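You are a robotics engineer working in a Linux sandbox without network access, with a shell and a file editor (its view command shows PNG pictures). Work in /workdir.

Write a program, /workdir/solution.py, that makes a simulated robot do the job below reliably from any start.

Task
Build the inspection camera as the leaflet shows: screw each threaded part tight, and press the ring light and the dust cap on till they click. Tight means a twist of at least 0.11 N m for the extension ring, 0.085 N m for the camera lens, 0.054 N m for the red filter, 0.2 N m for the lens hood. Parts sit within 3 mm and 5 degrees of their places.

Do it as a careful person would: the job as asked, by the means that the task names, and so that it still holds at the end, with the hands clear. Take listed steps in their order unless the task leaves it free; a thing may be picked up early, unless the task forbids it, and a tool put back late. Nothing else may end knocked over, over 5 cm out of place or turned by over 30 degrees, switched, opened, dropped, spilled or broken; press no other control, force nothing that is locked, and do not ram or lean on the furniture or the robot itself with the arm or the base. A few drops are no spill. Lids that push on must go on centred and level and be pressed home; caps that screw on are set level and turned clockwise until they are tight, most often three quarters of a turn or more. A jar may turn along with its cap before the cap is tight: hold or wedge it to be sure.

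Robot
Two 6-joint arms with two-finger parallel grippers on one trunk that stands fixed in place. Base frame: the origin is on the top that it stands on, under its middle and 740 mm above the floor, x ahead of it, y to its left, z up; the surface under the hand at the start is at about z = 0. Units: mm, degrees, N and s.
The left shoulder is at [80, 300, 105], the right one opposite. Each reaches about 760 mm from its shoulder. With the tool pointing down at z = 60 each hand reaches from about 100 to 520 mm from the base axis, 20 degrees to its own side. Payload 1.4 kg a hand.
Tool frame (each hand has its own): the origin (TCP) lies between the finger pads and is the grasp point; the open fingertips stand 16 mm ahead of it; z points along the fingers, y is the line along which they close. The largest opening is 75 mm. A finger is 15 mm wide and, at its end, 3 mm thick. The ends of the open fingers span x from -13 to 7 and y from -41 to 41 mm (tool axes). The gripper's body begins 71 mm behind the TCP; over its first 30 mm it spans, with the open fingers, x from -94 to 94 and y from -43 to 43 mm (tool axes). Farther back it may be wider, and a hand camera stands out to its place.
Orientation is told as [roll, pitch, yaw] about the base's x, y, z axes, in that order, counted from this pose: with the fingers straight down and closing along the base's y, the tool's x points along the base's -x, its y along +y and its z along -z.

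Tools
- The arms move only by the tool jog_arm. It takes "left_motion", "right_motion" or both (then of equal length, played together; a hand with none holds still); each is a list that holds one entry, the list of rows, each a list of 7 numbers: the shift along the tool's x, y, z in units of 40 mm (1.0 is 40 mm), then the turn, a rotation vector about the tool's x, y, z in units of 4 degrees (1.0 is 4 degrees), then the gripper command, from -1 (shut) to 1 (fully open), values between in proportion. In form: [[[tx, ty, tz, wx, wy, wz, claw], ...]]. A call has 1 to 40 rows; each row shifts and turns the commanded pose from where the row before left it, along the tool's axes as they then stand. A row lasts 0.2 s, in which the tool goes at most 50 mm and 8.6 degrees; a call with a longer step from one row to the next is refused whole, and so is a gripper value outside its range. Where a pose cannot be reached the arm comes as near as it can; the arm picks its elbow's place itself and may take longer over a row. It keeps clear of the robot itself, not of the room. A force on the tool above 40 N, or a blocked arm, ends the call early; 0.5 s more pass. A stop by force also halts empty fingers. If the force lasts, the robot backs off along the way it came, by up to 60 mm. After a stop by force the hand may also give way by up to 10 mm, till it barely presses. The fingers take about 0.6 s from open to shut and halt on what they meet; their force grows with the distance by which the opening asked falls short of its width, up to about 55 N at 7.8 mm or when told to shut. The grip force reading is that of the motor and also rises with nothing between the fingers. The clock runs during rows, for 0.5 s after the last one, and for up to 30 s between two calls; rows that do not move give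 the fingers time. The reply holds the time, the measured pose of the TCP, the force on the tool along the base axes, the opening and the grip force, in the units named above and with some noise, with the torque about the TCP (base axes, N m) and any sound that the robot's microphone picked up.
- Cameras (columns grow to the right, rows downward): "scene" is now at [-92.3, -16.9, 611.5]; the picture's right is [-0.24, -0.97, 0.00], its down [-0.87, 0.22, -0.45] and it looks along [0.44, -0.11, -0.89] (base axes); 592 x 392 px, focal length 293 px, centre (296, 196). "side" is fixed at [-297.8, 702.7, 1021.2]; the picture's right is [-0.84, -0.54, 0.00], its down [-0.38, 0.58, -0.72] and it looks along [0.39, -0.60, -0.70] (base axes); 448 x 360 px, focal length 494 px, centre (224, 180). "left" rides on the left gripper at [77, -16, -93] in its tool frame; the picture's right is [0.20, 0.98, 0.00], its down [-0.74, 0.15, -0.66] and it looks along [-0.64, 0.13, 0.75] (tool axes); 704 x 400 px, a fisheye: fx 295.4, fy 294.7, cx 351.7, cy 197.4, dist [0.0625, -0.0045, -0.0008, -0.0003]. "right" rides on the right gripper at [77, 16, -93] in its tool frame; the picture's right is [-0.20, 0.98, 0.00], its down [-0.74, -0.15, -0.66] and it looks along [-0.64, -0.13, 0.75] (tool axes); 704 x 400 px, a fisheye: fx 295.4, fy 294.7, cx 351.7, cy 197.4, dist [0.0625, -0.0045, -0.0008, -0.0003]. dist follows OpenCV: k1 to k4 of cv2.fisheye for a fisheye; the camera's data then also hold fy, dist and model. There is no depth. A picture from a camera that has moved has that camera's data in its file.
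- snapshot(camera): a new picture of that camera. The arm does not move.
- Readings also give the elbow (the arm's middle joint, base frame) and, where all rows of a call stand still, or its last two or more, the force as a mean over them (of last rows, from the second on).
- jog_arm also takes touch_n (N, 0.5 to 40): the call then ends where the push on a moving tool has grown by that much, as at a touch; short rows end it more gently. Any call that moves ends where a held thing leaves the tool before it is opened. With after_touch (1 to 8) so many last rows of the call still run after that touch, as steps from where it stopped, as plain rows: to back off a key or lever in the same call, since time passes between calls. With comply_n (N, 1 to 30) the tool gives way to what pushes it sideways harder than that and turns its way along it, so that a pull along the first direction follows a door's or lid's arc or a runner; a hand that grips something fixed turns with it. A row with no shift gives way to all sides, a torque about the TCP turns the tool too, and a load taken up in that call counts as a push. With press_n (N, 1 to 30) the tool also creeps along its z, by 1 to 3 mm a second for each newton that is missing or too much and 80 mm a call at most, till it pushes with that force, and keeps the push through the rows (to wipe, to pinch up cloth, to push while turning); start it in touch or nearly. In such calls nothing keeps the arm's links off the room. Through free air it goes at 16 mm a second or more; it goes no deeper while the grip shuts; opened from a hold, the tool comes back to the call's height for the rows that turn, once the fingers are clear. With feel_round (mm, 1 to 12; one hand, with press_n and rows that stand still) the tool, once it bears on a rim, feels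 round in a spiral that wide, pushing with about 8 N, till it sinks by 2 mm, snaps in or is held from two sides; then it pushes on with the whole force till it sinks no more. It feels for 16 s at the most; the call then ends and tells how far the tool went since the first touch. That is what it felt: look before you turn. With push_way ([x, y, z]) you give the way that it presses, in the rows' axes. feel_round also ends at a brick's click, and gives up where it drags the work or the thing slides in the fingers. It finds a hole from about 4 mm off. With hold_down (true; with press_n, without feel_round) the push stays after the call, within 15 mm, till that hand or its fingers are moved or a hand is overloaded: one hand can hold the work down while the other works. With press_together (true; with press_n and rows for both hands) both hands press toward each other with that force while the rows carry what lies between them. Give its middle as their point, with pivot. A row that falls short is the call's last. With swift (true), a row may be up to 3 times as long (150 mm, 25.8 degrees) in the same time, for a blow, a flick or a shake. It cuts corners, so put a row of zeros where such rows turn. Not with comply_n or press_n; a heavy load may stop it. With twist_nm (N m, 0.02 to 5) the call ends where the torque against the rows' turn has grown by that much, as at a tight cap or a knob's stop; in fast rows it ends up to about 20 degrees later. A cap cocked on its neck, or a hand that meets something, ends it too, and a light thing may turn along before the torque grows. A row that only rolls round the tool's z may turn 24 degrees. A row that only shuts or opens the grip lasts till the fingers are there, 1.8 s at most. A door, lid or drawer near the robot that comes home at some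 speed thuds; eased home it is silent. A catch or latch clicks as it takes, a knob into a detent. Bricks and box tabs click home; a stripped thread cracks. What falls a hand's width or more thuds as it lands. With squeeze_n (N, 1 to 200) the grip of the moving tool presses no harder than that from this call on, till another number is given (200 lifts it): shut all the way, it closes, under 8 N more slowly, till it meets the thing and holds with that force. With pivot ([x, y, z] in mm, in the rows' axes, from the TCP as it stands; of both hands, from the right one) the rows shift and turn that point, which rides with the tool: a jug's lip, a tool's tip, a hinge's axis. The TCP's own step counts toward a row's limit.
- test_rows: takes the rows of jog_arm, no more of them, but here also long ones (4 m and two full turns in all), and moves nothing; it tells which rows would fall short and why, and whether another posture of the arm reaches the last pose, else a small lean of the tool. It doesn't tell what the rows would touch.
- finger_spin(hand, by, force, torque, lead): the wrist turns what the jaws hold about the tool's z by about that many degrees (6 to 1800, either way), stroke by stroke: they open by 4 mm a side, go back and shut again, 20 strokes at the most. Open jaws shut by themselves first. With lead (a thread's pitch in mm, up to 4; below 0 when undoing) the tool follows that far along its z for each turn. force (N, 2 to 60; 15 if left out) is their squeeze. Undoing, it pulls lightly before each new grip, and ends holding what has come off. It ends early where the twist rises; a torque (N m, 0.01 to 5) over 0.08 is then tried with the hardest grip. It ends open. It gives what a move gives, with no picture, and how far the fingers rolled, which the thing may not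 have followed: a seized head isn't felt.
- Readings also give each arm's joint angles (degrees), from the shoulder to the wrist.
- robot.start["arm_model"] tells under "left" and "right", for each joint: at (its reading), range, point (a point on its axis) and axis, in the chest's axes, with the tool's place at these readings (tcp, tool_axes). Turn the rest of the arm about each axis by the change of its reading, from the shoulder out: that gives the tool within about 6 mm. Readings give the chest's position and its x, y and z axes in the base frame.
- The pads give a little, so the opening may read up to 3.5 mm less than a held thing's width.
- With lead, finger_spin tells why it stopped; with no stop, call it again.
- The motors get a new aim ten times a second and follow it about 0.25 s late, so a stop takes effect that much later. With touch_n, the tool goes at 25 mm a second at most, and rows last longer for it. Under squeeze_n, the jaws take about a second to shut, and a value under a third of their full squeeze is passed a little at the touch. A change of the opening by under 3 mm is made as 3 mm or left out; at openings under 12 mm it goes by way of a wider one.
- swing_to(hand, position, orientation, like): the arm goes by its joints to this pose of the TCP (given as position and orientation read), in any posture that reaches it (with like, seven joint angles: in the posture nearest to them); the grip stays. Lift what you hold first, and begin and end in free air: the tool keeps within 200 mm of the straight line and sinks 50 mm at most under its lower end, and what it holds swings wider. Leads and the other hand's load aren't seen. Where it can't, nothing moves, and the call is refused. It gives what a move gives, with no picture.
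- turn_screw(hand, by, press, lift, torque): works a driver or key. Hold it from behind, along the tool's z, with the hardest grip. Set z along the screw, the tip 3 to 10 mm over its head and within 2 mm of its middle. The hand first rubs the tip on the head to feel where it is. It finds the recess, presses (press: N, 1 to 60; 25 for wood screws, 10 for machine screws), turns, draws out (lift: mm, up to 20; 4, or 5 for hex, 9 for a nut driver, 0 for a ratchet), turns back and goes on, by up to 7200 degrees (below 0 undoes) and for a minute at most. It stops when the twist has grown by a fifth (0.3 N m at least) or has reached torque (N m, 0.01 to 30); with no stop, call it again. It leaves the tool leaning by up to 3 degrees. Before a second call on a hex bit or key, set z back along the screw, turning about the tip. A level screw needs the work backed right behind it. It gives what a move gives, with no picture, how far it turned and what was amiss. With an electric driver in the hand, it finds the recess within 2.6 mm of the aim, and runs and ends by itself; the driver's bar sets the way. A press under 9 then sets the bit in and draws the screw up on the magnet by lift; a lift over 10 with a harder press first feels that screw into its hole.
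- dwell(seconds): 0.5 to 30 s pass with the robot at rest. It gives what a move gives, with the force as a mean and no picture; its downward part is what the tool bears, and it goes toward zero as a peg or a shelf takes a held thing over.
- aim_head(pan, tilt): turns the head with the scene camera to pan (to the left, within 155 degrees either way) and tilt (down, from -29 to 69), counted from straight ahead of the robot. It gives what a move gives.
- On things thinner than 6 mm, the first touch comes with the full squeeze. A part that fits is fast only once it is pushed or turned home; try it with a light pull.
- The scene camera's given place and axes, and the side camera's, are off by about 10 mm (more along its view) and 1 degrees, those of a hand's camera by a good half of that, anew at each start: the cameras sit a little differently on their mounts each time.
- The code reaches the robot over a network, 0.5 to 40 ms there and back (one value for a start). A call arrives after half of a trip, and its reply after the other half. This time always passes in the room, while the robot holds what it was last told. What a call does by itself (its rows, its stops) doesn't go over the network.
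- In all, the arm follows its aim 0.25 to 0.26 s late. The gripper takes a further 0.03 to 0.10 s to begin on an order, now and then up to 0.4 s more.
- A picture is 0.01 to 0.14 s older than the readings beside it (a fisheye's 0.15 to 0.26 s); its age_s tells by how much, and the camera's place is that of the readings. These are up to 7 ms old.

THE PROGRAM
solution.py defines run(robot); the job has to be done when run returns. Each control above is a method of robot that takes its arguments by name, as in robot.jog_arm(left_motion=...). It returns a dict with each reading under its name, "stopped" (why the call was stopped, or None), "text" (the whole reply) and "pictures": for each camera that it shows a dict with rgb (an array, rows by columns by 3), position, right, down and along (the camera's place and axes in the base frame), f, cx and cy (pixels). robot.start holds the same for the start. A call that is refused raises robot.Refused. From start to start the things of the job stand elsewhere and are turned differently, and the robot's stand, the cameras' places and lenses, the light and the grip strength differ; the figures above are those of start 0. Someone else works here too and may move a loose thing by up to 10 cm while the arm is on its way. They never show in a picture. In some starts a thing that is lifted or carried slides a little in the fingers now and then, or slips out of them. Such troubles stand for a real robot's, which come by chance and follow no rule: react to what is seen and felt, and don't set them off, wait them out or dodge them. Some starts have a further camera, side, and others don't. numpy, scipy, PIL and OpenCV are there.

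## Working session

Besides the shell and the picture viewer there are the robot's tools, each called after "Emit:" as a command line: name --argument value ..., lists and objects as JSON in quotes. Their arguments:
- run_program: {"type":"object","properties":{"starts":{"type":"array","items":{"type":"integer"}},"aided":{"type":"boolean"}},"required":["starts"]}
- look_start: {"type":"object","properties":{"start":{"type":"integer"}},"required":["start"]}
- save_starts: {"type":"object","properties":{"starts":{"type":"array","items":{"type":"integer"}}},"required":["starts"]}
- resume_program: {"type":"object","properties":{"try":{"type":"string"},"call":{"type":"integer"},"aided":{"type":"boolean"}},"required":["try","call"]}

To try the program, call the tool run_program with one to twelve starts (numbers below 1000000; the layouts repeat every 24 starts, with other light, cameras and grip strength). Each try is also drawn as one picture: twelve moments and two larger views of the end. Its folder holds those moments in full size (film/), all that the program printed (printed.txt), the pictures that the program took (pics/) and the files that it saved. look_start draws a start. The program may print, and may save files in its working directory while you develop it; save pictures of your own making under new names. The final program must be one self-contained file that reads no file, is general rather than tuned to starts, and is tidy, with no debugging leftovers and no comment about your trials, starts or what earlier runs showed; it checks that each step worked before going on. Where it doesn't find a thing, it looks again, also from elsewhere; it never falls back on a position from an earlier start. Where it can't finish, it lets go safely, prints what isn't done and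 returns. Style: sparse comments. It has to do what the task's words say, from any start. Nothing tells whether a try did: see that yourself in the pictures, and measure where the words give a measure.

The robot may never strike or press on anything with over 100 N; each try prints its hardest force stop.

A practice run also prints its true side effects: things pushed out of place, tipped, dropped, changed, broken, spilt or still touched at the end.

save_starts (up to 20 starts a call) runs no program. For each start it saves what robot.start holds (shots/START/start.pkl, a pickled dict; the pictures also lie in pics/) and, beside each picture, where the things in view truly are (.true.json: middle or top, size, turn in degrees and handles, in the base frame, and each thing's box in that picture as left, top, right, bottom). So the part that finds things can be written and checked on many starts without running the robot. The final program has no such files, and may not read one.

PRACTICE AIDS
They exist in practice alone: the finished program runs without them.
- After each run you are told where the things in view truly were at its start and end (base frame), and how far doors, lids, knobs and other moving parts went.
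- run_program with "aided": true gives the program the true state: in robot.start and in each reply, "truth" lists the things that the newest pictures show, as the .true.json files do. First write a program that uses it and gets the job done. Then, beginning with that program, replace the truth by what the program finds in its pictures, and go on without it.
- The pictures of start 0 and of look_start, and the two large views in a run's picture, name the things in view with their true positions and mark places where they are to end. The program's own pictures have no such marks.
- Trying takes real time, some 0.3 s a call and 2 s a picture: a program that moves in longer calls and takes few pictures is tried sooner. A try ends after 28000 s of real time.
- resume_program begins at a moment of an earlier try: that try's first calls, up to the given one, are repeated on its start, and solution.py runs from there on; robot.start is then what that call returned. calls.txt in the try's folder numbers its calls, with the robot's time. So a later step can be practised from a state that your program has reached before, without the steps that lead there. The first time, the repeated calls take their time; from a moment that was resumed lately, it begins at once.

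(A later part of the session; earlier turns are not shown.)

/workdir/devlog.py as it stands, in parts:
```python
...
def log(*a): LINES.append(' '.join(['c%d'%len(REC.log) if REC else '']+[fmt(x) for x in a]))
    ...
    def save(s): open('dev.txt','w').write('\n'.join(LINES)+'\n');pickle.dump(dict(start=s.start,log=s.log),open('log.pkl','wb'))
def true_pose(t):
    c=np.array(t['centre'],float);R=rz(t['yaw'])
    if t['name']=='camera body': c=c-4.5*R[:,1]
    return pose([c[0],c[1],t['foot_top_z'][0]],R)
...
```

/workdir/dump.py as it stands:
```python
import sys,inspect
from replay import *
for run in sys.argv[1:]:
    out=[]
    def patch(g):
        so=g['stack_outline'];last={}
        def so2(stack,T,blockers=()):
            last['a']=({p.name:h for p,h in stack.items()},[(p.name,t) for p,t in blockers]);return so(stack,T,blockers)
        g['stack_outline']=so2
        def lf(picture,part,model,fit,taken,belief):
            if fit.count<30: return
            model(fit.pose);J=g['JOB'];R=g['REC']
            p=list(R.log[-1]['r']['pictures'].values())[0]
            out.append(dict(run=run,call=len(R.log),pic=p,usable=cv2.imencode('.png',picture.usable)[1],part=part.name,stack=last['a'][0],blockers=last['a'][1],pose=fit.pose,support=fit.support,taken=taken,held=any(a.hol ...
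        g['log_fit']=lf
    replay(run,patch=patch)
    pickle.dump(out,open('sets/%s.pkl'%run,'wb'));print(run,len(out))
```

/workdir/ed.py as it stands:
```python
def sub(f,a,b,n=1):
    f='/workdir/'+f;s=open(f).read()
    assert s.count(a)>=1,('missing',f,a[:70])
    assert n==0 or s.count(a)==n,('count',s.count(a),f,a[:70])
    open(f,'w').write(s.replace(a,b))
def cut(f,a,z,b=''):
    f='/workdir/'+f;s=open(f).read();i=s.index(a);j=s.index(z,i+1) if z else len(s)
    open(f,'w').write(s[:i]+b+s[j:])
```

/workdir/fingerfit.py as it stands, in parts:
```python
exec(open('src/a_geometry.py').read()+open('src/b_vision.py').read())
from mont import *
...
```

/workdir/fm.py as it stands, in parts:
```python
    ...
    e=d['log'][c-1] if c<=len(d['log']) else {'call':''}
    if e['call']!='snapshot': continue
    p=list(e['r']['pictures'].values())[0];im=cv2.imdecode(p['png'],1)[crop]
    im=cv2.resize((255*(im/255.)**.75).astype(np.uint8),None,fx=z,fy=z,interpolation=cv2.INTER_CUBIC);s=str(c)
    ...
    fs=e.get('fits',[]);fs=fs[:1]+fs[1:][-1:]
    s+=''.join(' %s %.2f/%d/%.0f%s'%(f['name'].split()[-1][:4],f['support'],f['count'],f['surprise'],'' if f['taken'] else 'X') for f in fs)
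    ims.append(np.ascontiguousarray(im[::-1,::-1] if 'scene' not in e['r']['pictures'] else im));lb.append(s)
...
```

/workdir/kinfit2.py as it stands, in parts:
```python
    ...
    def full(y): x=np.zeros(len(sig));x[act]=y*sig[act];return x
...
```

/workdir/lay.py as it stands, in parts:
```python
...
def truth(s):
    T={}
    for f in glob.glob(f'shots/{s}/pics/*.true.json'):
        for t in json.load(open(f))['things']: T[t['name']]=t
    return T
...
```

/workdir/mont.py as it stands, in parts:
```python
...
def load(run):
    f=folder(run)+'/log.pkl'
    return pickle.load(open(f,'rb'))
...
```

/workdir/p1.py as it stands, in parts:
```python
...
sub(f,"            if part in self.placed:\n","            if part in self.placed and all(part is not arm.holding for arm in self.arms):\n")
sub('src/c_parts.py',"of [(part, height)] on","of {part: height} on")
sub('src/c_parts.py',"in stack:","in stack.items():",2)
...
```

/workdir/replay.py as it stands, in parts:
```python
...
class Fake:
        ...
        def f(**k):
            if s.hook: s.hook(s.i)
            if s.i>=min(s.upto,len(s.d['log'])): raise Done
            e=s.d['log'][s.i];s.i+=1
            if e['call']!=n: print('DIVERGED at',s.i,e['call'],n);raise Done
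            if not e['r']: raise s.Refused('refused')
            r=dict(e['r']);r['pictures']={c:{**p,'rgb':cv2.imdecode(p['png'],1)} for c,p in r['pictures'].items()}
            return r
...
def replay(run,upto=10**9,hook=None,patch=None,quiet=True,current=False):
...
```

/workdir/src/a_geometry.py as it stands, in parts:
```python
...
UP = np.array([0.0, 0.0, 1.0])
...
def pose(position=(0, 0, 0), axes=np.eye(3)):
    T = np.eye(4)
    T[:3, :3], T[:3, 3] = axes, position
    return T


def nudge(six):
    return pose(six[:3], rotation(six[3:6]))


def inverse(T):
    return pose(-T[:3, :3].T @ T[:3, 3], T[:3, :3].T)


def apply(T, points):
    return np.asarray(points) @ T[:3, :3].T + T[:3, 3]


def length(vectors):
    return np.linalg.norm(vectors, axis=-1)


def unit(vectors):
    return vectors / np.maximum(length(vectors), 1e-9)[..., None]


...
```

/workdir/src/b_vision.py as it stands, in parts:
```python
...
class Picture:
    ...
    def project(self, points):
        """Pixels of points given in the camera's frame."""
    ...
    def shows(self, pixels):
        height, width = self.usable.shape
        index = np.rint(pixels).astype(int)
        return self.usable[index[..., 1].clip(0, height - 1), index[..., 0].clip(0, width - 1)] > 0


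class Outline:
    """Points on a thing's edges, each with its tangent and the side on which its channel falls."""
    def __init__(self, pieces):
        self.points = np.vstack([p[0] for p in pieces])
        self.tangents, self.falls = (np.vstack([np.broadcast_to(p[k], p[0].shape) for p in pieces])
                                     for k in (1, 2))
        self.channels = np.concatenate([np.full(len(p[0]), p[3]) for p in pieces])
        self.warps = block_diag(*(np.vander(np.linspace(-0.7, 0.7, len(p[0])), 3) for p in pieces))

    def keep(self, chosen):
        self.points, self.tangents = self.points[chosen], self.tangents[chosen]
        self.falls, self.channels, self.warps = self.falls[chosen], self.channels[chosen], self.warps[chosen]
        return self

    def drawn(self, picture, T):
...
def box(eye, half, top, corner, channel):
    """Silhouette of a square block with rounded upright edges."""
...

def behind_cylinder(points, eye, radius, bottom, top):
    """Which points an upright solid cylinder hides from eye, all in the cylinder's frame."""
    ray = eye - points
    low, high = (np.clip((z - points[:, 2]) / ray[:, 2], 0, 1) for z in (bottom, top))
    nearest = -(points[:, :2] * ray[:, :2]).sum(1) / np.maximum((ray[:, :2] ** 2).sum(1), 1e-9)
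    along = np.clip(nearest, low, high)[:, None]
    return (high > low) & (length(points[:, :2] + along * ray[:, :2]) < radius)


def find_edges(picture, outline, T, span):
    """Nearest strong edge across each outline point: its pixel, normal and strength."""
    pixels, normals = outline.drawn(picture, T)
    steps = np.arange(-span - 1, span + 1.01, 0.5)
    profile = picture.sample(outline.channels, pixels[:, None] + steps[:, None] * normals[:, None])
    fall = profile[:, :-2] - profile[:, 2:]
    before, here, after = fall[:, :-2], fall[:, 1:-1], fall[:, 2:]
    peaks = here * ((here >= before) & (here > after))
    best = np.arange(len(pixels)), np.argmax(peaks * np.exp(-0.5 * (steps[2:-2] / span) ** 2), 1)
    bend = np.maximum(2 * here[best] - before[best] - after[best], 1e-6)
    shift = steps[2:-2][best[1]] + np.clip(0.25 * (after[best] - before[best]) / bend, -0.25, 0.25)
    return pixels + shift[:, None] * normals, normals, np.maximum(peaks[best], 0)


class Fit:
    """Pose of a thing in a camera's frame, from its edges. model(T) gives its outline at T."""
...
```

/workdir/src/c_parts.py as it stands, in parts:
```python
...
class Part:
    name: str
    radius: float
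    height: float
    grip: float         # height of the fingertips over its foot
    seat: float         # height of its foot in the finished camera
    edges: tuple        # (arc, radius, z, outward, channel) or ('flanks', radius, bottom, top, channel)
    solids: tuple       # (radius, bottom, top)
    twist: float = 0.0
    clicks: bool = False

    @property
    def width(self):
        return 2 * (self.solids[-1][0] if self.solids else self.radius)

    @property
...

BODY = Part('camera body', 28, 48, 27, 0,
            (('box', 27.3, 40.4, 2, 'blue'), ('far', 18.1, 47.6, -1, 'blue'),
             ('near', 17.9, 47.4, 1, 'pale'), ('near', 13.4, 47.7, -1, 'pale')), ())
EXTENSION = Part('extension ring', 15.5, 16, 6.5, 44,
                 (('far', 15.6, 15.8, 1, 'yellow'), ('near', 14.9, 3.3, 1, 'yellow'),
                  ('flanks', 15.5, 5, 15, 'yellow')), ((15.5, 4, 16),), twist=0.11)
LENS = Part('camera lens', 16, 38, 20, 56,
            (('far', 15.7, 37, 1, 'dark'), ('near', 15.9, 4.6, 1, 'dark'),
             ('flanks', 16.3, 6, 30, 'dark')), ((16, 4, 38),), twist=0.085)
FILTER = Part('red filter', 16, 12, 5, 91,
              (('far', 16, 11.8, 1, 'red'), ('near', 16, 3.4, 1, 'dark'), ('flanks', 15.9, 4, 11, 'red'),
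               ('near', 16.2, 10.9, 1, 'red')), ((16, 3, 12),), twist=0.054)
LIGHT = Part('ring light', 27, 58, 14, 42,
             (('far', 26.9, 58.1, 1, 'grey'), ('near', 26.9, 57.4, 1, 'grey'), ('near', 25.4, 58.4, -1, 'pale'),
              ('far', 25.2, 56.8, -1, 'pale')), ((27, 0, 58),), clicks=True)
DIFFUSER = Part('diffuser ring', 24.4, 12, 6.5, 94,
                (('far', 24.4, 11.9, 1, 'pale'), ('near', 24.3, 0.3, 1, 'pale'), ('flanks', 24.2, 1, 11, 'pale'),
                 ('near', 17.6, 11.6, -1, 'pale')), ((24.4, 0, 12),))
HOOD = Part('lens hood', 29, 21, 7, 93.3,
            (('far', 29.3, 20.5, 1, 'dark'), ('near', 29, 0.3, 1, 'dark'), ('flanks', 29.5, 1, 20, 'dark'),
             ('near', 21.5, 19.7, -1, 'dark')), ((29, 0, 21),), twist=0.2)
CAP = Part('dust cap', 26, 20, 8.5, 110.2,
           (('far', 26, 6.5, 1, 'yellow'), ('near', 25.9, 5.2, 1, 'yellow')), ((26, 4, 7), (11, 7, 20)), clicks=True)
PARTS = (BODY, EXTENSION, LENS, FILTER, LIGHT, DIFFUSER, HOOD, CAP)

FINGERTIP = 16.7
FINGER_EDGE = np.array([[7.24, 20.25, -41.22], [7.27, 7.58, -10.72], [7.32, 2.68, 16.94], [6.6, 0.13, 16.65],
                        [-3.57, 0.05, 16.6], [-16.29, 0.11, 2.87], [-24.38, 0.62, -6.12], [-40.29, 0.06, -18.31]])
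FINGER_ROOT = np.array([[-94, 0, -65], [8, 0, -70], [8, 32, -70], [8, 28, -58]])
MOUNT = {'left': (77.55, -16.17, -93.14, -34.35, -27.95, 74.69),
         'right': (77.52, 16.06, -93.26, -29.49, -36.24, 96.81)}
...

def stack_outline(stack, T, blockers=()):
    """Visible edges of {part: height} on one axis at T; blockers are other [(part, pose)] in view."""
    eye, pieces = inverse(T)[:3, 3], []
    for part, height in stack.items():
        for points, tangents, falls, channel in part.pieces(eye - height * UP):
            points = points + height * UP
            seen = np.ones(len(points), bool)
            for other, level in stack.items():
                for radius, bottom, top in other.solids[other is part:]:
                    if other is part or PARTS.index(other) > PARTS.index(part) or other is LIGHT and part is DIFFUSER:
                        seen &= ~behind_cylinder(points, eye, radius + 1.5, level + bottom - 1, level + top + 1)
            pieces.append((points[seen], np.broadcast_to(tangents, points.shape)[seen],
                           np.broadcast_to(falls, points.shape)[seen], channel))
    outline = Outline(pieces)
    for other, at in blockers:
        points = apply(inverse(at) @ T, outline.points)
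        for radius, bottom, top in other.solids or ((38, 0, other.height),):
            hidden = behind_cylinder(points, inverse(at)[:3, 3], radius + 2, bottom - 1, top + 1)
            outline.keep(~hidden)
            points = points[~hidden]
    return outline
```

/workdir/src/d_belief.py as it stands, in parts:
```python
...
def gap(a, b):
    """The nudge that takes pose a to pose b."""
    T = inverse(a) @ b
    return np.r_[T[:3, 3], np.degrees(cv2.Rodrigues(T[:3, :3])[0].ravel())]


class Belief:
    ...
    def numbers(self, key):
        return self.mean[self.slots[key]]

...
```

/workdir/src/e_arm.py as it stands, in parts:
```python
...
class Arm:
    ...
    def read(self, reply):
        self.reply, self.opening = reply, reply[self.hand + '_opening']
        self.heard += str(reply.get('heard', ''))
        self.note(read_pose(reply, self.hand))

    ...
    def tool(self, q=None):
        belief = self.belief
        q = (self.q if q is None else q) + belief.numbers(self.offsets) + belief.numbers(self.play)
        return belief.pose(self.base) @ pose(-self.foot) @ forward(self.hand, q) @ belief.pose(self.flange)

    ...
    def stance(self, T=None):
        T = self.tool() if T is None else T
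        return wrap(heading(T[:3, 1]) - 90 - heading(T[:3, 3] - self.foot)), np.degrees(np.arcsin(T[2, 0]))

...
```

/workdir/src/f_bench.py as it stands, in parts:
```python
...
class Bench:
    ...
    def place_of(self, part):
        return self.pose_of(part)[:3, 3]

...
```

```bash
cd /workdir && cat > es.py <<'EOF'
# edge statistics on dumped sightings
import glob,pickle,sys,collections
import types;m=types.ModuleType('sol');sys.modules['sol']=m
exec(''.join(open(f).read() for f in sorted(glob.glob('/workdir/src/[a-d]_*.py'))),m.__dict__);globals().update({k:v for k,v in m.__dict__.items() if not k.startswith('__')})
np.set_printoptions(precision=2,suppress=True,linewidth=200)
BY={p.name:p for p in PARTS};SH=dict(zip(BY,'body ext lens filt light diff hood cap'.split()))
S=sum([pickle.load(open(f,'rb')) for f in sorted(glob.glob('/workdir/sets/*.pkl'))],[])
def pic(s):
    p=Picture({**s['pic'],'rgb':cv2.imdecode(s['pic']['png'],1)});p.usable=cv2.imdecode(s['usable'],0);return p
def model(s):
    st={BY[k]:h for k,h in s['stack'].items()};bl=[(BY[k],T) for k,T in s['blockers']]
    return lambda T:stack_outline(st,T,bl)
def names(s,T):
    eye=inverse(T)[:3,3];out=[]
    for k,h in s['stack'].items():
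        for i,e in enumerate(BY[k].edges):
            n=len(box(eye,*e[1:])) if e[0]=='box' else 2 if e[0]=='flanks' else 1
            out+=['%s%d%s'%(SH[k],i,e[0][:2])]*n
    return out
def pieces(s,p,T):
    o=model(s)(T);o.keep(p.shows(p.project(apply(T,o.points))))
    if not len(o.points): return {}
    e,n,st=find_edges(p,o,T,3);miss=((e-p.project(apply(T,o.points)))*n).sum(1)
    idx=np.array(names(s,T))[np.argmax(o.warps[:,2::3],1)]
    return {k:(miss[idx==k],st[idx==k]) for k in set(idx)}
def table(sel,refit=False):
    acc=collections.defaultdict(list);sup=[]
    for s in sel:
        p=pic(s);T=s['pose'];su=s['support']
        if refit: f=Fit(p,model(s),T,np.diag(np.square([2,2,2,1.5,1.5,3])),(4,3,2,2));T=f.pose;su=f.support
        sup.append(su);s['new']=su;s['T']=T
        for k,(mi,st) in pieces(s,p,T).items():
            if len(mi)>4: acc[k].append((len(mi),np.mean((abs(mi)<1)&(st>2.5)),np.median(mi),np.median(st)))
    print('  n',len(sel),'support pct 0/10/50',np.percentile(sup,[0,10,50]))
    print('  ',' | '.join('%s n%d s%.2f m%.1f±%.1f g%.0f'%(k,a[:,0].mean(),a[:,1].mean(),np.median(a[:,2]),a[:,2].std(),np.median(a[:,3])) for k in sorted(acc) for a in [np.array(acc[k])] if len(a)>len(sel)/4))
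if __name__=='__main__':
    for name in BY:
        for tag,sel in (('loose',[s for s in S if s['part']==name and len(s['stack'])==1 and not s['held'] and length(s['pose'][:3,3])<215]),('held',[s for s in S if s['part']==name and s['held']]),('top',[s for s in S if len(s['stack'])>1 and list(s['stack'])[-1]==name])):
            sel=[s for s in sel if s['support']>0.45]
            if sel and (len(sys.argv)<2 or SH[name] in sys.argv[1]): print(name,tag);table(sel[::max(1,len(sel)//50)],True)
EOF
export OMP_NUM_THREADS=1; python3 es.py
```

```text
camera body loose
  n 48 support pct 0/10/50 [0.73 0.79 0.91]
   body0bo n176 s0.89 m-0.0±0.1 g12 | body1fa n38 s0.87 m0.2±0.3 g19 | body2ne n39 s0.99 m0.1±0.3 g34 | body3ne n26 s0.89 m0.1±0.3 g28
camera body held
  n 8 support pct 0/10/50 [0.87 0.87 0.95]
   body0bo n142 s0.95 m0.0±0.1 g11 | body1fa n54 s0.98 m0.4±0.1 g10 | body2ne n39 s1.00 m0.1±0.1 g33 | body3ne n30 s0.67 m0.6±0.1 g17
extension ring loose
  n 36 support pct 0/10/50 [0.82 0.88 0.94]
   ext0fa n45 s0.98 m-0.2±0.2 g21 | ext1ne n32 s0.83 m-0.0±0.4 g10 | ext2fl n15 s0.95 m0.3±0.2 g15
extension ring held
  n 36 support pct 0/10/50 [0.75 0.83 0.92]
   ext0fa n23 s0.98 m-0.1±0.1 g23 | ext1ne n27 s0.86 m-0.0±0.2 g10
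extension ring top
  n 98 support pct 0/10/50 [0.62 0.7  0.8 ]
   body0bo n148 s0.85 m0.0±0.1 g12 | body1fa n9 s0.94 m0.4±0.3 g20 | body2ne n39 s0.96 m0.1±0.3 g29 | ext0fa n41 s0.87 m-0.3±0.5 g25 | ext1ne n33 s0.33 m-0.7±1.6 g2 | ext2fl n14 s0.45 m-0.3±0.7 g14
camera lens loose
  n 51 support pct 0/10/50 [0.73 0.78 0.93]
   lens0fa n36 s0.92 m0.1±0.2 g22 | lens1ne n32 s0.98 m0.1±0.1 g15 | lens2fl n35 s0.74 m-0.1±0.2 g17
camera lens held
  n 32 support pct 0/10/50 [0.56 0.6  0.69]
   lens0fa n23 s0.98 m0.1±0.2 g33 | lens1ne n35 s0.58 m-0.1±0.6 g14 | lens2fl n10 s0.71 m-0.0±0.3 g17
camera lens top
  n 83 support pct 0/10/50 [0.63 0.71 0.82]
   body0bo n158 s0.86 m-0.1±0.2 g13 | body1fa n8 s0.95 m0.4±0.3 g24 | body2ne n39 s0.96 m0.2±0.3 g32 | ext1ne n28 s0.22 m-2.7±1.4 g1 | lens0fa n39 s0.84 m0.4±0.4 g30 | lens1ne n35 s0.85 m0.1±0.3 g18 | lens2fl n38 s0.76 m0.0±0.2 g23
red filter loose
  n 53 support pct 0/10/50 [0.88 0.99 1.  ]
   filt0fa n45 s1.00 m-0.1±0.1 g35 | filt1ne n35 s0.98 m-0.1±0.2 g19 | filt2fl n9 s1.00 m0.3±0.1 g34 | filt3ne n35 s0.99 m0.1±0.2 g26
red filter held
  n 28 support pct 0/10/50 [0.61 0.63 0.69]
   filt0fa n24 s0.96 m-0.0±0.2 g23 | filt1ne n28 s0.40 m-1.2±1.3 g3 | filt3ne n23 s0.97 m0.0±0.1 g16
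red filter top
  n 66 support pct 0/10/50 [0.63 0.77 0.85]
   body0bo n157 s0.87 m-0.0±0.2 g13 | body1fa n7 s0.97 m0.2±0.5 g26 | body2ne n39 s0.97 m0.1±0.3 g31 | ext1ne n24 s0.24 m-2.2±1.1 g1 | filt0fa n45 s0.96 m-0.3±0.2 g25 | filt1ne n34 s0.67 m0.1±0.5 g7 | filt2fl n9 s0.96 m0.5±0.2 g23 | filt3ne n35 s0.90 m0.1±0.2 g17 | lens1ne n33 s0.83 m-0.1±0.2 g16 | lens2fl n33 s0.81 m0.0±0.2 g23
ring light loose
  n 23 support pct 0/10/50 [0.66 0.69 0.87]
   light0fa n80 s0.81 m-0.2±0.5 g17 | light1ne n52 s0.98 m-0.1±0.2 g18 | light2ne n50 s0.71 m-0.3±0.4 g32 | light3fa n75 s0.90 m-0.1±0.3 g35
ring light held
  n 21 support pct 0/10/50 [0.57 0.6  0.67]
   light0fa n38 s0.53 m-0.7±0.5 g10 | light1ne n27 s1.00 m-0.1±0.2 g20 | light2ne n28 s0.29 m-1.2±0.6 g29 | light3fa n40 s0.78 m-0.4±0.2 g22
ring light top
  n 56 support pct 0/10/50 [0.55 0.71 0.85]
   body0bo n110 s0.90 m0.0±0.1 g15 | filt0fa n44 s0.45 m-1.2±1.0 g25 | filt3ne n32 s0.36 m-0.0±1.3 g17 | light0fa n58 s0.94 m0.1±0.3 g18 | light1ne n49 s0.90 m-0.1±0.5 g17 | light2ne n46 s0.80 m-0.2±0.9 g35 | light3fa n64 s0.92 m-0.0±0.3 g37
diffuser ring loose
  n 47 support pct 0/10/50 [0.93 0.95 0.98]
   diff0fa n71 s1.00 m-0.0±0.1 g53 | diff1ne n45 s0.92 m0.0±0.1 g18 | diff2fl n14 s0.90 m0.0±0.2 g51 | diff3ne n35 s1.00 m0.0±0.1 g60
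diffuser ring held
  n 24 support pct 0/10/50 [0.7  0.77 0.96]
   diff0fa n46 s0.83 m-0.1±0.2 g17 | diff1ne n45 s0.99 m0.0±0.1 g53 | diff2fl n6 s0.89 m0.1±0.3 g38 | diff3ne n37 s0.95 m-0.0±0.2 g52
diffuser ring top
  n 28 support pct 0/10/50 [0.74 0.77 0.93]
   body0bo n117 s0.87 m0.0±0.1 g11 | diff3ne n35 s1.00 m0.0±0.2 g57 | light0fa n11 s0.86 m0.1±0.3 g13 | light1ne n40 s0.94 m0.0±0.2 g15
lens hood loose
  n 37 support pct 0/10/50 [0.49 0.82 0.95]
   hood0fa n88 s0.98 m0.1±0.1 g18 | hood1ne n52 s0.97 m0.1±0.1 g16 | hood2fl n26 s0.92 m-0.1±0.2 g12 | hood3ne n42 s0.73 m0.3±0.4 g6
lens hood held
  n 22 support pct 0/10/50 [0.81 0.82 0.86]
   hood0fa n53 s1.00 m-0.1±0.1 g36 | hood1ne n56 s0.97 m0.0±0.0 g24 | hood2fl n13 s0.98 m-0.2±0.1 g28 | hood3ne n45 s0.63 m-0.9±0.5 g18
lens hood top
  n 61 support pct 0/10/50 [0.55 0.71 0.87]
   body0bo n122 s0.80 m0.1±0.2 g12 | hood0fa n57 s0.95 m-0.1±0.2 g29 | hood1ne n54 s0.97 m-0.0±0.2 g19 | hood2fl n27 s0.95 m-0.2±0.1 g27 | hood3ne n38 s0.65 m-0.7±0.7 g17
dust cap loose
  n 65 support pct 0/10/50 [0.97 1.   1.  ]
   cap0fa n62 s1.00 m-0.0±0.0 g43 | cap1ne n46 s1.00 m0.0±0.1 g39
dust cap held
  n 28 support pct 0/10/50 [0.99 1.   1.  ]
   cap0fa n45 s1.00 m0.0±0.1 g31 | cap1ne n51 s1.00 m0.0±0.1 g36
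dust cap top
  n 5 support pct 0/10/50 [0.87 0.89 0.93]
   body0bo n129 s0.82 m0.0±0.2 g14 | cap0fa n76 s1.00 m0.2±0.1 g36 | cap1ne n53 s1.00 m0.2±0.2 g35 | hood0fa n31 s1.00 m-0.1±0.0 g29 | hood1ne n57 s1.00 m-0.0±0.2 g18 | hood2fl n30 s1.00 m-0.2±0.1 g26
```

```bash
cd /workdir && grep -h MOUNTED runs/018_start{2,5}/dev.txt | cut -c1-22 | tr '\n' ' '; python3 fm.py "18.5:400,429,508,529 18.2:$(grep -h MOUNTED runs/018_start2/dev.txt | sed -n '4,5p' | cut -d' ' -f1 | tr -d c | paste -sd,) 18.5:$(grep -h MOUNTED runs/018_start5/dev.txt | sed -n '4,5p' | cut -d' ' -f1 | tr -d c | paste -sd,)" 3 2.4 "30:230,265:435" no
```

```text
c135 MOUNTED ring 222, c228 MOUNTED lens 227, c318 MOUNTED filter 23 c357 MOUNTED light 230 c384 MOUNTED ring 230, c471 MOUNTED hood 228, c499 MOUNTED cap 228,2 c197 MOUNTED ring 147, c280 MOUNTED lens 147, c370 MOUNTED filter 14 c403 MOUNTED light 149 c430 MOUNTED ring 149, c508 MOUNTED hood 158, c575 MOUNTED cap 157,- 6
```

View /workdir/v/a.png

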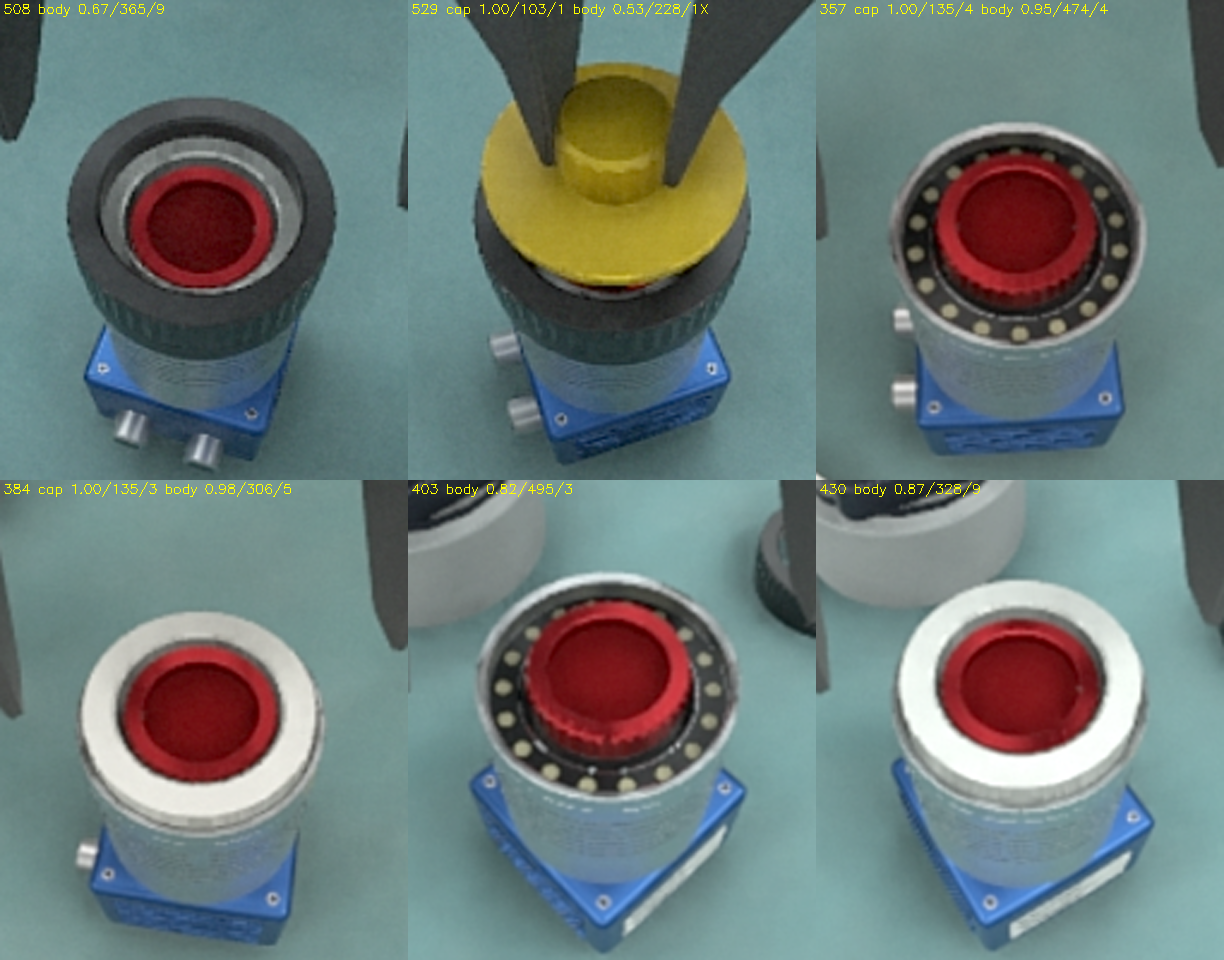

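```bash
cd /workdir && cat > /tmp/p.py <<'EOF'
from ed import *
sub('dump.py',"        def lf(picture,part,model,fit,taken,belief):\n","""        init=g['Fit'].__init__
        def init2(self,picture,model,guess,*a):
            if last.get('pic') is not picture: last.pop('guess',None)
            last['pic']=picture;last.setdefault('guess',guess);init(self,picture,model,guess,*a)
        g['Fit'].__init__=init2
        def lf(picture,part,model,fit,taken,belief):
            guess=last.pop('guess')
""")
sub('dump.py',"pose=fit.pose,","pose=fit.pose,guess=guess,")
cut('src/b_vision.py',"def behind_cylinder(","def find_edges(",'''def behind_tube(points, eye, tube, margin):
    """Which points an upright tube (inner, outer, bottom, top) hides from eye, all in the tube's frame."""
    inner, outer, bottom, top = np.add(tube, margin * np.array([-1, 1, -1, 1]))
    ray = eye - points
    enters, leaves = np.sort([np.clip((z - points[:, 2]) / ray[:, 2], 0, 1) for z in (bottom, top)], axis=0)
    nearest = -(points[:, :2] * ray[:, :2]).sum(1) / np.maximum((ray[:, :2] ** 2).sum(1), 1e-9)
    radii = [length(points[:, :2] + along[:, None] * ray[:, :2])
             for along in (enters, leaves, np.clip(nearest, enters, leaves))]
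    return (leaves > enters) & (np.min(radii, axis=0) < outer) & (np.max(radii, axis=0) > inner)


''')
cut('src/c_parts.py',"    solids: tuple ","    def pieces(",'''    tubes: tuple        # (inner, outer, bottom, top)
    twist: float = 0.0
    clicks: bool = False

    @property
    def width(self):
        return 2 * (self.radius if self is BODY else self.tubes[-1][1])

    @property
    def reach(self):
        return self.radius * (1.42 if self is BODY else 1)

''')
sub('src/c_parts.py',"'pale')), ())","'pale')), ((13.5, 18, 41, 48),))")
sub('src/c_parts.py',"((15.5, 4, 16),)","((12.5, 15.5, 4, 16),)")
sub('src/c_parts.py',"((16, 4, 38),)","((-1, 16, 4, 38),)")
sub('src/c_parts.py',"((16, 3, 12),)","((-1, 16, 3, 12),)")
sub('src/c_parts.py',"""('far', 25.2, 56.8, -1, 'pale')), ((27, 0, 58),), clicks=True)""","""('far', 25.2, 56.8, -1, 'pale'), ('far', 18.7, 52, 1, 'pale')),
             ((18, 27, 0, 52), (25.2, 27, 52, 57)), clicks=True)""")
sub('src/c_parts.py',"((24.4, 0, 12),)","((17.6, 24.4, 0, 12),)")
sub('src/c_parts.py',"((29, 0, 21),)","((21.5, 29, 0, 20.4),)")
sub('src/c_parts.py',"((26, 4, 7), (11, 7, 20))","((-1, 21, 0, 5), (-1, 26, 5, 7), (-1, 11, 7, 20))")
cut('src/c_parts.py',"def stack_outline(",None,'''def stack_outline(stack, T, blockers=()):
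    """Visible edges of {part: height} on one axis at T; blockers are other [(part, pose)] in view."""
    eye = inverse(T)[:3, 3]
    pieces = [(points + height * UP, *rest, part.name) for part, height in stack.items()
              for points, *rest in part.pieces(eye - height * UP)]
    outline = Outline(pieces)
    for part, at in [(part, T @ pose(height * UP)) for part, height in stack.items()] + list(blockers):
        points, own = apply(inverse(at) @ T, outline.points), outline.owners == part.name
        hidden = np.zeros(len(points), bool)
        for tube in part.tubes + ((-1, 38, 0, 41),) * (part is BODY and part not in stack):
            for chosen, margin in ((own, -0.8), (~own, 1.3 if part in stack else 2)):
                hidden[chosen] |= behind_tube(points[chosen], inverse(at)[:3, 3], tube, margin)
        outline.keep(~hidden)
    return outline
''')
sub('src/b_vision.py',"""        self.channels = np.concatenate([np.full(len(p[0]), p[3]) for p in pieces])
""","""        self.channels, self.owners = (np.concatenate([np.full(len(p[0]), p[k]) for p in pieces]) for k in (3, -1))
""")
sub('src/b_vision.py',"""        self.points, self.tangents = self.points[chosen], self.tangents[chosen]
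        self.falls, self.channels, self.warps = self.falls[chosen], self.channels[chosen], self.warps[chosen]
        return self
""","""        for name, values in vars(self).items():
            setattr(self, name, values[chosen])
""")
EOF
PYTHONPATH=/workdir python3 /tmp/p.py; export OMP_NUM_THREADS=1; (python3 dump.py 18.0 18.2 18.5 18.8 &  python3 dump.py 18.10 18.11 18.12 18.14 17.4; wait) >/dev/null
cat > cal.py <<'EOF'
from es import *
# first held look after each pick only
sel=[];seen=set()
for s in S:
    if s['held']:
        if (s['run'],s['part']) in seen: continue
        seen.add((s['run'],s['part']))
    if s['support']>0.55 and length(s['pose'][:3,3])<260: sel.append(s)
keys=[(p.name,i,k) for p in PARTS for i,e in enumerate(p.edges) for k in (1,2) if e[0] in('near','far') or k==1 and e[0]=='flanks']+[(p.name,'seat') for p in PARTS[1:]]
ix={k:i for i,k in enumerate(keys)};tot=np.zeros(len(keys));seat={p.name:p.seat for p in PARTS}
for s in sel:
    s['done']={k:abs(h-{'lens hood':95 if s['run']=='17.4' else 93.3,'dust cap':112 if s['run']=='17.4' else 110.2}.get(k,BY[k].seat))<0.5 for k,h in s['stack'].items()}
sel=[s for s in sel if all(s['done'].values())];print(len(sel))
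for it in range(3):
    A=np.eye(len(keys))/0.5**2;b=-tot/0.5**2
    for s in sel:
        if len(s['stack'])>1: s['stack']={k:seat[k] for k in s['stack']}
        p=pic(s);T=s['pose']=Fit(p,model(s),s['pose'],np.diag(np.square([1,1,1,.7,.7,3])),(3,2)).pose
        o=model(s)(T);o.keep(p.shows(p.project(apply(T,o.points))))
        if len(o.points)<30: continue
        e,n,st=find_edges(p,o,T,4 if it==0 else 2.5)
        ms=lambda P,T=T:((e-p.project(apply(T,P)))*n).sum(1)
        r=ms(o.points);Jp=np.column_stack([(r-ms(o.points,T@nudge(d*.01)))/.01 for d in np.eye(6)])
        dr=(r-ms(o.points+.01*unit(o.points*[1,1,0])))/.01;dz=(r-ms(o.points+.01*UP))/.01
        nm=np.array(names(s,T))[np.argmax(o.warps[:,2::3],1)];J=np.zeros((len(r),len(keys)))
        for k,i in ix.items():
            if k[0] not in s['stack']: continue
            if k[1]=='seat': J[:,i]=dz*(o.owners==k[0])*(len(s['stack'])>1)
            else: J[:,i]=(dr if k[2]==1 else dz)*(nm=='%s%d%s'%(SH[k[0]],k[1],BY[k[0]].edges[k[1]][0][:2]))
        w=np.clip(st/8,0,1)**2/(1+(r/(2.5 if it==0 else 1.2))**2)**2/1.5**2*(3 if s['held'] else 1)
        g=gap(T,s['guess']);P=np.diag(1/np.square([1,1,1,.5,.5,30]));P=P/(1+g@P@g/10)
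        H=Jp.T@(w[:,None]*Jp)+P;C=J.T@(w[:,None]*Jp);gp=Jp.T@(w*r)+P@g
        A+=J.T@(w[:,None]*J)-C@np.linalg.solve(H,C.T);b+=J.T@(w*r)-C@np.linalg.solve(H,gp)
    d=np.linalg.solve(A,b);tot+=d
    for k,i in ix.items():
        if k[1]=='seat': seat[k[0]]+=d[i]
        else:
            E=[list(e) for e in BY[k[0]].edges];E[k[1]][k[2]]+=d[i];BY[k[0]].edges=tuple(map(tuple,E))
for p in PARTS: print(p.name,'seat %.1f'%seat[p.name],[(e[0],round(float(e[1]),1),round(float(e[2]),1)) for e in p.edges])
EOF
time python3 cal.py
```

```text
314
camera body seat 0.0 [('box', 27.3, 40.4), ('far', 18.0, 47.5), ('near', 17.9, 47.3), ('near', 13.1, 47.2)]
extension ring seat 43.8 [('far', 15.5, 15.6), ('near', 14.9, 3.3), ('flanks', 15.7, 5.0)]
camera lens seat 56.3 [('far', 15.9, 37.3), ('near', 15.9, 4.6), ('flanks', 16.3, 6.0)]
red filter seat 91.0 [('far', 16.0, 12.0), ('near', 16.0, 3.4), ('flanks', 16.0, 4.0), ('near', 16.2, 10.7)]
ring light seat 42.0 [('far', 26.9, 58.2), ('near', 26.9, 57.9), ('near', 25.2, 57.7), ('far', 25.1, 57.0), ('far', 19.2, 51.9)]
diffuser ring seat 94.1 [('far', 24.4, 11.7), ('near', 24.3, 0.3), ('flanks', 24.2, 1.0), ('near', 17.6, 11.9)]
lens hood seat 93.1 [('far', 29.3, 20.4), ('near', 29.0, -0.2), ('flanks', 29.5, 1.0), ('near', 21.9, 20.0)]
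dust cap seat 110.2 [('far', 26.0, 6.5), ('near', 25.9, 5.2)]
real	0m56.356s
user	0m51.535s
sys	0m4.761s
```

```bash
cd /workdir && cat > /tmp/p.py <<'EOF'
from ed import *
cut('src/c_parts.py',"BODY = Part(","PARTS = (",'''BODY = Part('camera body', 28, 48, 27, 0,
            (('box', 27.3, 40.4, 2, 'blue'), ('far', 18, 47.5, -1, 'blue'),
             ('near', 17.9, 47.3, 1, 'pale'), ('near', 13.2, 47.4, -1, 'pale')),
            ((13.5, 18, 41, 48),))
EXTENSION = Part('extension ring', 15.5, 16, 6.5, 44,
                 (('far', 15.5, 15.6, 1, 'yellow'), ('near', 14.9, 3.3, 1, 'yellow'), ('flanks', 15.6, 5, 15, 'yellow')),
                 ((12.5, 15.5, 4, 16),), twist=0.11)
LENS = Part('camera lens', 16, 38, 20, 56.2,
            (('far', 15.9, 37.3, 1, 'dark'), ('near', 15.9, 4.6, 1, 'dark'), ('flanks', 16.3, 6, 30, 'dark')),
            ((-1, 16, 4, 38),), twist=0.085)
FILTER = Part('red filter', 16, 12, 5, 91,
              (('far', 16, 12, 1, 'red'), ('near', 16, 3.4, 1, 'dark'), ('flanks', 16, 4, 11, 'red'),
               ('near', 16.2, 10.7, 1, 'red')),
              ((-1, 16, 3, 12),), twist=0.054)
LIGHT = Part('ring light', 27, 58, 14, 42,
             (('far', 26.9, 58.2, 1, 'grey'), ('near', 26.9, 57.9, 1, 'grey'), ('near', 25.2, 57.7, -1, 'pale'),
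              ('far', 25.1, 57, -1, 'pale'), ('far', 19.2, 51.9, 1, 'pale')),
             ((18, 27, 0, 52), (25.2, 27, 52, 57)), clicks=True)
DIFFUSER = Part('diffuser ring', 24.4, 12, 6.5, 94,
                (('far', 24.4, 11.8, 1, 'pale'), ('near', 24.3, 0.3, 1, 'pale'), ('flanks', 24.2, 1, 11, 'pale'),
                 ('near', 17.6, 11.9, -1, 'pale')),
                ((17.6, 24.4, 0, 12),))
HOOD = Part('lens hood', 29, 21, 7, 93.1,
            (('far', 29.3, 20.4, 1, 'dark'), ('near', 29, 0, 1, 'dark'), ('flanks', 29.5, 1, 20, 'dark'),
             ('near', 21.9, 20, -1, 'dark')),
            ((21.9, 29, 0, 20.4),), twist=0.2)
CAP = Part('dust cap', 26, 20, 8.5, 110.2,
           (('far', 26, 6.5, 1, 'yellow'), ('near', 25.9, 5.2, 1, 'yellow')),
           ((-1, 21, 0, 5), (-1, 26, 5, 7), (-1, 11, 7, 20)), clicks=True)
''')
EOF
PYTHONPATH=/workdir python3 /tmp/p.py; grep -n "keep(" src/*.py | cut -c1-120; rm sets/17.4.pkl; export OMP_NUM_THREADS=1; python3 es.py "ext lens filt light diff hood" | grep -A2 -E "held|top|light" | grep -v "^--" | cut -c1-420
```

```text
src/b_vision.py:61:    def keep(self, chosen):
src/b_vision.py:146:            outline.keep(picture.shows(picture.project(apply(self.pose, outline.points))))
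src/b_vision.py:187:        outline.keep(slice(None, None, max(1, len(outline.points) // 60)))
src/c_parts.py:110:        outline.keep(~hidden)
extension ring held
  n 36 support pct 0/10/50 [0.76 0.84 0.94]
   ext0fa n23 s0.98 m-0.0±0.1 g23 | ext1ne n27 s0.86 m0.0±0.2 g10
extension ring top
  n 98 support pct 0/10/50 [0.69 0.75 0.86]
   body0bo n147 s0.85 m-0.0±0.1 g12 | body1fa n10 s0.94 m0.2±0.3 g20 | body2ne n39 s0.97 m0.1±0.2 g29 | ext0fa n41 s0.89 m-0.1±0.4 g25 | ext2fl n14 s0.47 m-0.3±0.7 g14
camera lens held
  n 32 support pct 0/10/50 [0.53 0.62 0.69]
   lens0fa n23 s0.97 m-0.0±0.2 g33 | lens1ne n35 s0.58 m-0.1±0.7 g16 | lens2fl n10 s0.71 m0.0±0.4 g17
camera lens top
  n 83 support pct 0/10/50 [0.73 0.78 0.88]
   body0bo n158 s0.86 m-0.1±0.2 g13 | body1fa n9 s0.97 m0.2±0.3 g24 | body2ne n39 s0.96 m0.2±0.3 g32 | lens0fa n39 s0.92 m0.0±0.4 g31 | lens1ne n35 s0.88 m0.1±0.3 g19 | lens2fl n38 s0.76 m0.1±0.2 g23
red filter held
  n 28 support pct 0/10/50 [0.62 0.64 0.69]
   filt0fa n24 s0.95 m-0.1±0.2 g23 | filt1ne n28 s0.39 m-1.2±1.3 g3 | filt3ne n23 s0.96 m-0.1±0.1 g16
red filter top
  n 66 support pct 0/10/50 [0.64 0.84 0.89]
   body0bo n157 s0.87 m0.0±0.2 g13 | body1fa n7 s0.97 m0.0±0.5 g26 | body2ne n39 s0.99 m0.0±0.2 g31 | filt0fa n45 s0.94 m-0.3±0.2 g25 | filt1ne n36 s0.70 m0.1±0.5 g8 | filt2fl n9 s0.99 m0.4±0.2 g23 | filt3ne n35 s0.90 m0.1±0.4 g17 | lens2fl n34 s0.82 m0.1±0.2 g23
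ring light loose
  n 23 support pct 0/10/50 [0.71 0.77 0.93]
   light0fa n80 s0.77 m-0.4±0.5 g17 | light1ne n52 s0.99 m-0.1±0.2 g18 | light2ne n50 s0.82 m-0.0±0.3 g33 | light3fa n75 s0.91 m-0.1±0.2 g35 | light4fa n57 s0.99 m0.3±0.2 g25
ring light held
  n 21 support pct 0/10/50 [0.67 0.69 0.72]
   light0fa n38 s0.35 m-1.2±0.5 g10 | light1ne n27 s1.00 m-0.2±0.4 g20 | light2ne n28 s0.45 m-1.0±0.6 g39 | light3fa n40 s0.79 m-0.1±0.1 g21 | light4fa n45 s0.98 m0.2±0.2 g26
ring light top
  n 56 support pct 0/10/50 [0.73 0.81 0.85]
   body0bo n111 s0.90 m-0.0±0.1 g14 | filt0fa n38 s0.65 m0.1±1.0 g24 | filt2fl n9 s0.46 m-0.4±1.3 g23 | filt3ne n32 s0.37 m-0.2±1.2 g17 | light0fa n61 s0.95 m-0.0±0.3 g19 | light1ne n49 s0.98 m0.0±0.2 g18 | light2ne n45 s0.91 m-0.0±0.3 g36 | light3fa n64 s0.95 m-0.1±0.2 g37 | light4fa n14 s0.68 m0.1±0.3 g13
diffuser ring loose
  n 47 support pct 0/10/50 [0.92 0.94 0.98]
diffuser ring held
  n 24 support pct 0/10/50 [0.69 0.77 0.96]
   diff0fa n45 s0.84 m-0.1±0.2 g16 | diff1ne n44 s0.99 m-0.0±0.1 g53 | diff2fl n6 s0.89 m0.1±0.2 g36 | diff3ne n37 s0.95 m-0.1±0.2 g53
diffuser ring top
  n 28 support pct 0/10/50 [0.68 0.79 0.91]
   body0bo n121 s0.86 m0.0±0.1 g11 | diff0fa n45 s0.76 m-0.1±1.0 g21 | diff3ne n34 s0.98 m0.1±0.3 g58 | filt0fa n31 s0.96 m0.1±0.2 g20 | light0fa n12 s0.86 m-0.1±0.3 g13 | light1ne n41 s0.96 m0.1±0.2 g15
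lens hood loose
  n 37 support pct 0/10/50 [0.49 0.81 0.93]
lens hood held
  n 22 support pct 0/10/50 [0.81 0.83 0.87]
   hood0fa n53 s1.00 m-0.1±0.1 g36 | hood1ne n56 s0.96 m0.1±0.1 g24 | hood2fl n12 s1.00 m-0.0±0.1 g28 | hood3ne n46 s0.66 m-0.3±0.6 g18
lens hood top
  n 61 support pct 0/10/50 [0.55 0.74 0.87]
   body0bo n124 s0.81 m0.0±0.2 g12 | diff3ne n9 s0.73 m0.2±0.5 g20 | filt0fa n42 s0.83 m0.1±0.7 g19 | hood0fa n57 s0.95 m0.1±0.5 g29 | hood1ne n54 s0.97 m-0.0±0.2 g19 | hood2fl n27 s0.96 m-0.1±0.1 g27 | hood3ne n38 s0.73 m-0.3±0.6 g17
```

```bash
cd /workdir && cat > tr.py <<'EOF'
# python3 tr.py RUN.START from to : estimate errors at each snapshot
import sys
from replay import *
a,b=int(sys.argv[2]),int(sys.argv[3])
def hook(g,i):
    R=g['REC']
    if a<=i<=b and R.log[-1]['call']=='snapshot':
        J=g['JOB'];arm=J.active
        if not arm: return
        s='c%d %s r%.0f off%s'%(i,arm.hand[0],arm.stance()[0],g['fmt'](J.belief.numbers(arm.offsets)).replace('0.','.'))
        s+=' bz%.1f'%J.belief.numbers(arm.base)[2]
        e=J.place_of(g['BODY'])-g['true_pose'](R.truth['camera body'])[:3,3];s+=' body%s'%np.round(e[:2],1)
        if arm.holding:
            t=R.truth[arm.holding.name];T=arm.tool()@J.belief.pose(arm.holding)
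            s+=' held%s t%d/%.1f'%(np.round(g['apply'](T,[0,0,arm.holding.height/2])-t['centre']-e,1),t['tilt'],g['tilt'](T))
        s+=''.join(' %s%.2f/%.0f%s'%(f['name'].split()[-1][:2],f['support'],f['surprise'],'' if f['taken'] else 'X') for f in R.log[-1].get('fits',[]) if f['count']>30)
        print(s)
replay(sys.argv[1],b+1,hook)
EOF
export OMP_NUM_THREADS=1; python3 tr.py 18.11 270 358 & python3 tr.py 18.12 10 50 > /tmp/o2; wait; cat /tmp/o2
```

```text
c278 r r108 off[-.12 .99 .06 .68 -.79 -1.01] bz-1.2 body[1.6 0.6] bo0.81/4
c289 r r108 off[-.10 .98 .03 .77 -.45 -1.08] bz-1.2 body[ 1.8 -0.7] bo0.86/15
c302 r r108 off[-.10 .97 .02 .74 -.40 -1.08] bz-1.2 body[ 2.6 -1.6] bo0.86/2
c317 r r26 off[-.00 .96 .04 .85 -.78 -.81] bz-1.3 body[1.5 0.3] ca1.00/8 ho0.92/2 bo0.63/8
c319 r r108 off[.05 1.04 .06 .71 -.54 -.79] bz-1.3 body[ 2.2 -0. ] ca1.00/2 li0.94/5
c321 r r108 off[.08 1.03 .03 .73 -.47 -.77] bz-1.3 body[ 2.4 -0.1] ca1.00/0 li0.80/4
c323 r r108 off[.08 .98 .01 .76 -.44 -.79] bz-1.3 body[ 2.5 -0.1] li0.72/5
c329 r r108 off[.08 .98 .01 .76 -.44 -.79] bz-1.3 body[ 2.5 -0.1] held[1.  0.6 0.3] t1/0.7 li0.71/0
c331 r r108 off[.08 .94 -.03 .32 -.23 -.78] bz-1.3 body[4.8 1.1] held[-1.1 -0.9  1.1] t1/0.5 li0.69/0X bo0.69/7
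c333 r r108 off[.10 .89 -.07 -.18 .10 -.77] bz-1.3 body[8.3 2.4] held[-1.4 -0.8  1.6] t1/0.4 li0.66/7X bo0.72/15
c340 r r108 off[.10 .86 -.09 -.53 .33 -.76] bz-1.3 body[10.4  3.4] held[-2.3 -1.7  1.9] t1/0.5 li0.67/15X bo0.73/13
c356 r r79 off[.09 .88 -.04 -.74 -.16 -.79] bz-1.3 body[9.8 5.1] bo0.83/7
c358 r r61 off[.09 .88 -.05 -.73 -.24 -.82] bz-1.4 body[9.7 5.4] bo0.84/2
c12 l r0 off[.00 .70 .00 .00 .00 .00] bz0.0 body[ 0.3 11.1]
c14 l r-0 off[-.02 .84 .23 -.68 .32 -.50] bz-1.2 body[ 0.5 -2.4] bo0.92/5 ca1.00/1 ri0.88/0
c16 l r-89 off[.04 .85 .29 -.61 .34 .19] bz-0.8 body[-1.2 -3. ] ho0.52/0X ri0.98/1
c18 l r91 off[.08 .75 .72 -.57 -.85 .75] bz-0.5 body[-4.8 -2.5] bo0.88/13 ho0.53/13X ri0.90/4
c22 r r-1 off[.01 .89 .14 1.84 .08 .09] bz-0.0 body[-7.5 -3. ] ri0.83/2
c24 r r-91 off[.00 .90 .37 2.88 .12 .78] bz-1.0 body[-10.3  -3.2] ri0.94/4
c26 r r90 off[.04 .83 .58 3.12 .26 .72] bz-1.0 body[-11.   -3.3] ri0.96/2
c30 l r60 off[.21 .85 .97 -.92 -1.36 .08] bz1.0 body[-10.7  -4.4] bo0.96/12 ca1.00/2 ri0.96/2
c32 l r60 off[.21 .75 .67 -.48 -1.57 .06] bz-0.7 body[-11.   -4.3] bo0.82/4 ca0.99/3 ho0.73/3X ri0.96/1
c34 l r60 off[.15 .40 .83 -.27 -1.80 .16] bz-1.9 body[-12.   -3.4] bo0.83/19 ca0.91/10 ho0.73/10X ri0.92/11
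c41 l r60 off[.16 .39 .94 -.34 -1.76 .25] bz-1.6 body[-12.3  -3.3] held[ 0.5  0.9 -0.2] t0/0.4 ri1.00/2 bo0.83/28X ca1.00/9 ho0.77/9X
c43 l r106 off[-.13 .20 .84 .01 -1.55 -.96] bz-2.1 body[-7.6 -2.1] held[ 1.1  0.9 -2.1] t1/0.3 ri0.94/0 le1.00/2 bo0.92/13
c45 l r108 off[-.16 .16 .77 .08 -1.48 -1.02] bz-1.9 body[-7.2 -1.9] held[ 0.3  1.2 -1.6] t1/0.2 ri0.90/0 le0.99/0 bo1.00/7
```

```bash
cd /workdir && cat > trace.py <<'EOF'
# records the belief-relevant events of a run
import sys
from replay import *
for run in sys.argv[1:]:
    ev=[]
    def patch(g):
        def wrap(cls,name,before):
            f=getattr(g[cls],name)
            def w(self,*a,**k): before(self,*a,**k);return f(self,*a,**k)
            setattr(g[cls],name,w)
        def state():
            J=g['JOB'];return dict(placed=[p.name for p in J.placed],stack={p.name:h-p.seat for p,h in J.stack.items()},holding={a.hand:a.holding and a.holding.name for a in J.arms},opening={a.hand:a.opening for a in J.arms},leaflet=J.leaflet)
        def last(): return list(g['REC'].log[-1]['r']['pictures'].values())[0]
        wrap('Arm','note',lambda s,r:ev.append(('note',s.hand,r,None if s.aim is None else s.aim.copy())))
        snap=g['Arm'].snapshot
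        def snap2(self):
            p=snap(self);fr=sys._getframe(1)
            ev.append((fr.f_code.co_name,self.hand,last(),state(),getattr(fr.f_locals.get('target'),'name',None),fr.f_locals.get('reach'),dict(g['REC'].truth),len(g['REC'].log)));return p
        g['Arm'].snapshot=snap2
        wrap('Bench','scan',lambda s,p,c,keys,wanted,*a,**k:ev.append(('scan',keys[0] if keys[0]=='scene' else keys[0][0],last(),state(),[p.name for p in wanted])))
        wrap('Belief','derive',lambda s,key,f,keys,*a:ev.append((f.__name__,keys[0][0],key.name)))
        wrap('Job','inspect',lambda s,*a,**k:ev.append(('inspect',)))
        def st(job,arm,part,tag):
            if tag=='over': ev.append(('over',arm.hand,part.name,dict(g['REC'].truth),len(g['REC'].log)))
        g['st']=st
    replay(run,patch=patch)
    pickle.dump(ev,open('traces/%s.pkl'%run,'wb'))
EOF
mkdir -p traces; export OMP_NUM_THREADS=1; (python3 trace.py 18.0 18.2 18.5 18.8 &  python3 trace.py 18.10 18.11 18.12 18.14 17.4; wait); mv trace.py mktrace.py; ls traces; python3 fm.py "18.11:317,333 18.12:34,41 18.5:508,527" 3 2.4 "10:200,265:435"
```

```text
CRASH
17.4.pkl
18.0.pkl
18.10.pkl
18.11.pkl
18.12.pkl
18.14.pkl
18.2.pkl
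18.5.pkl
18.8.pkl
6
```

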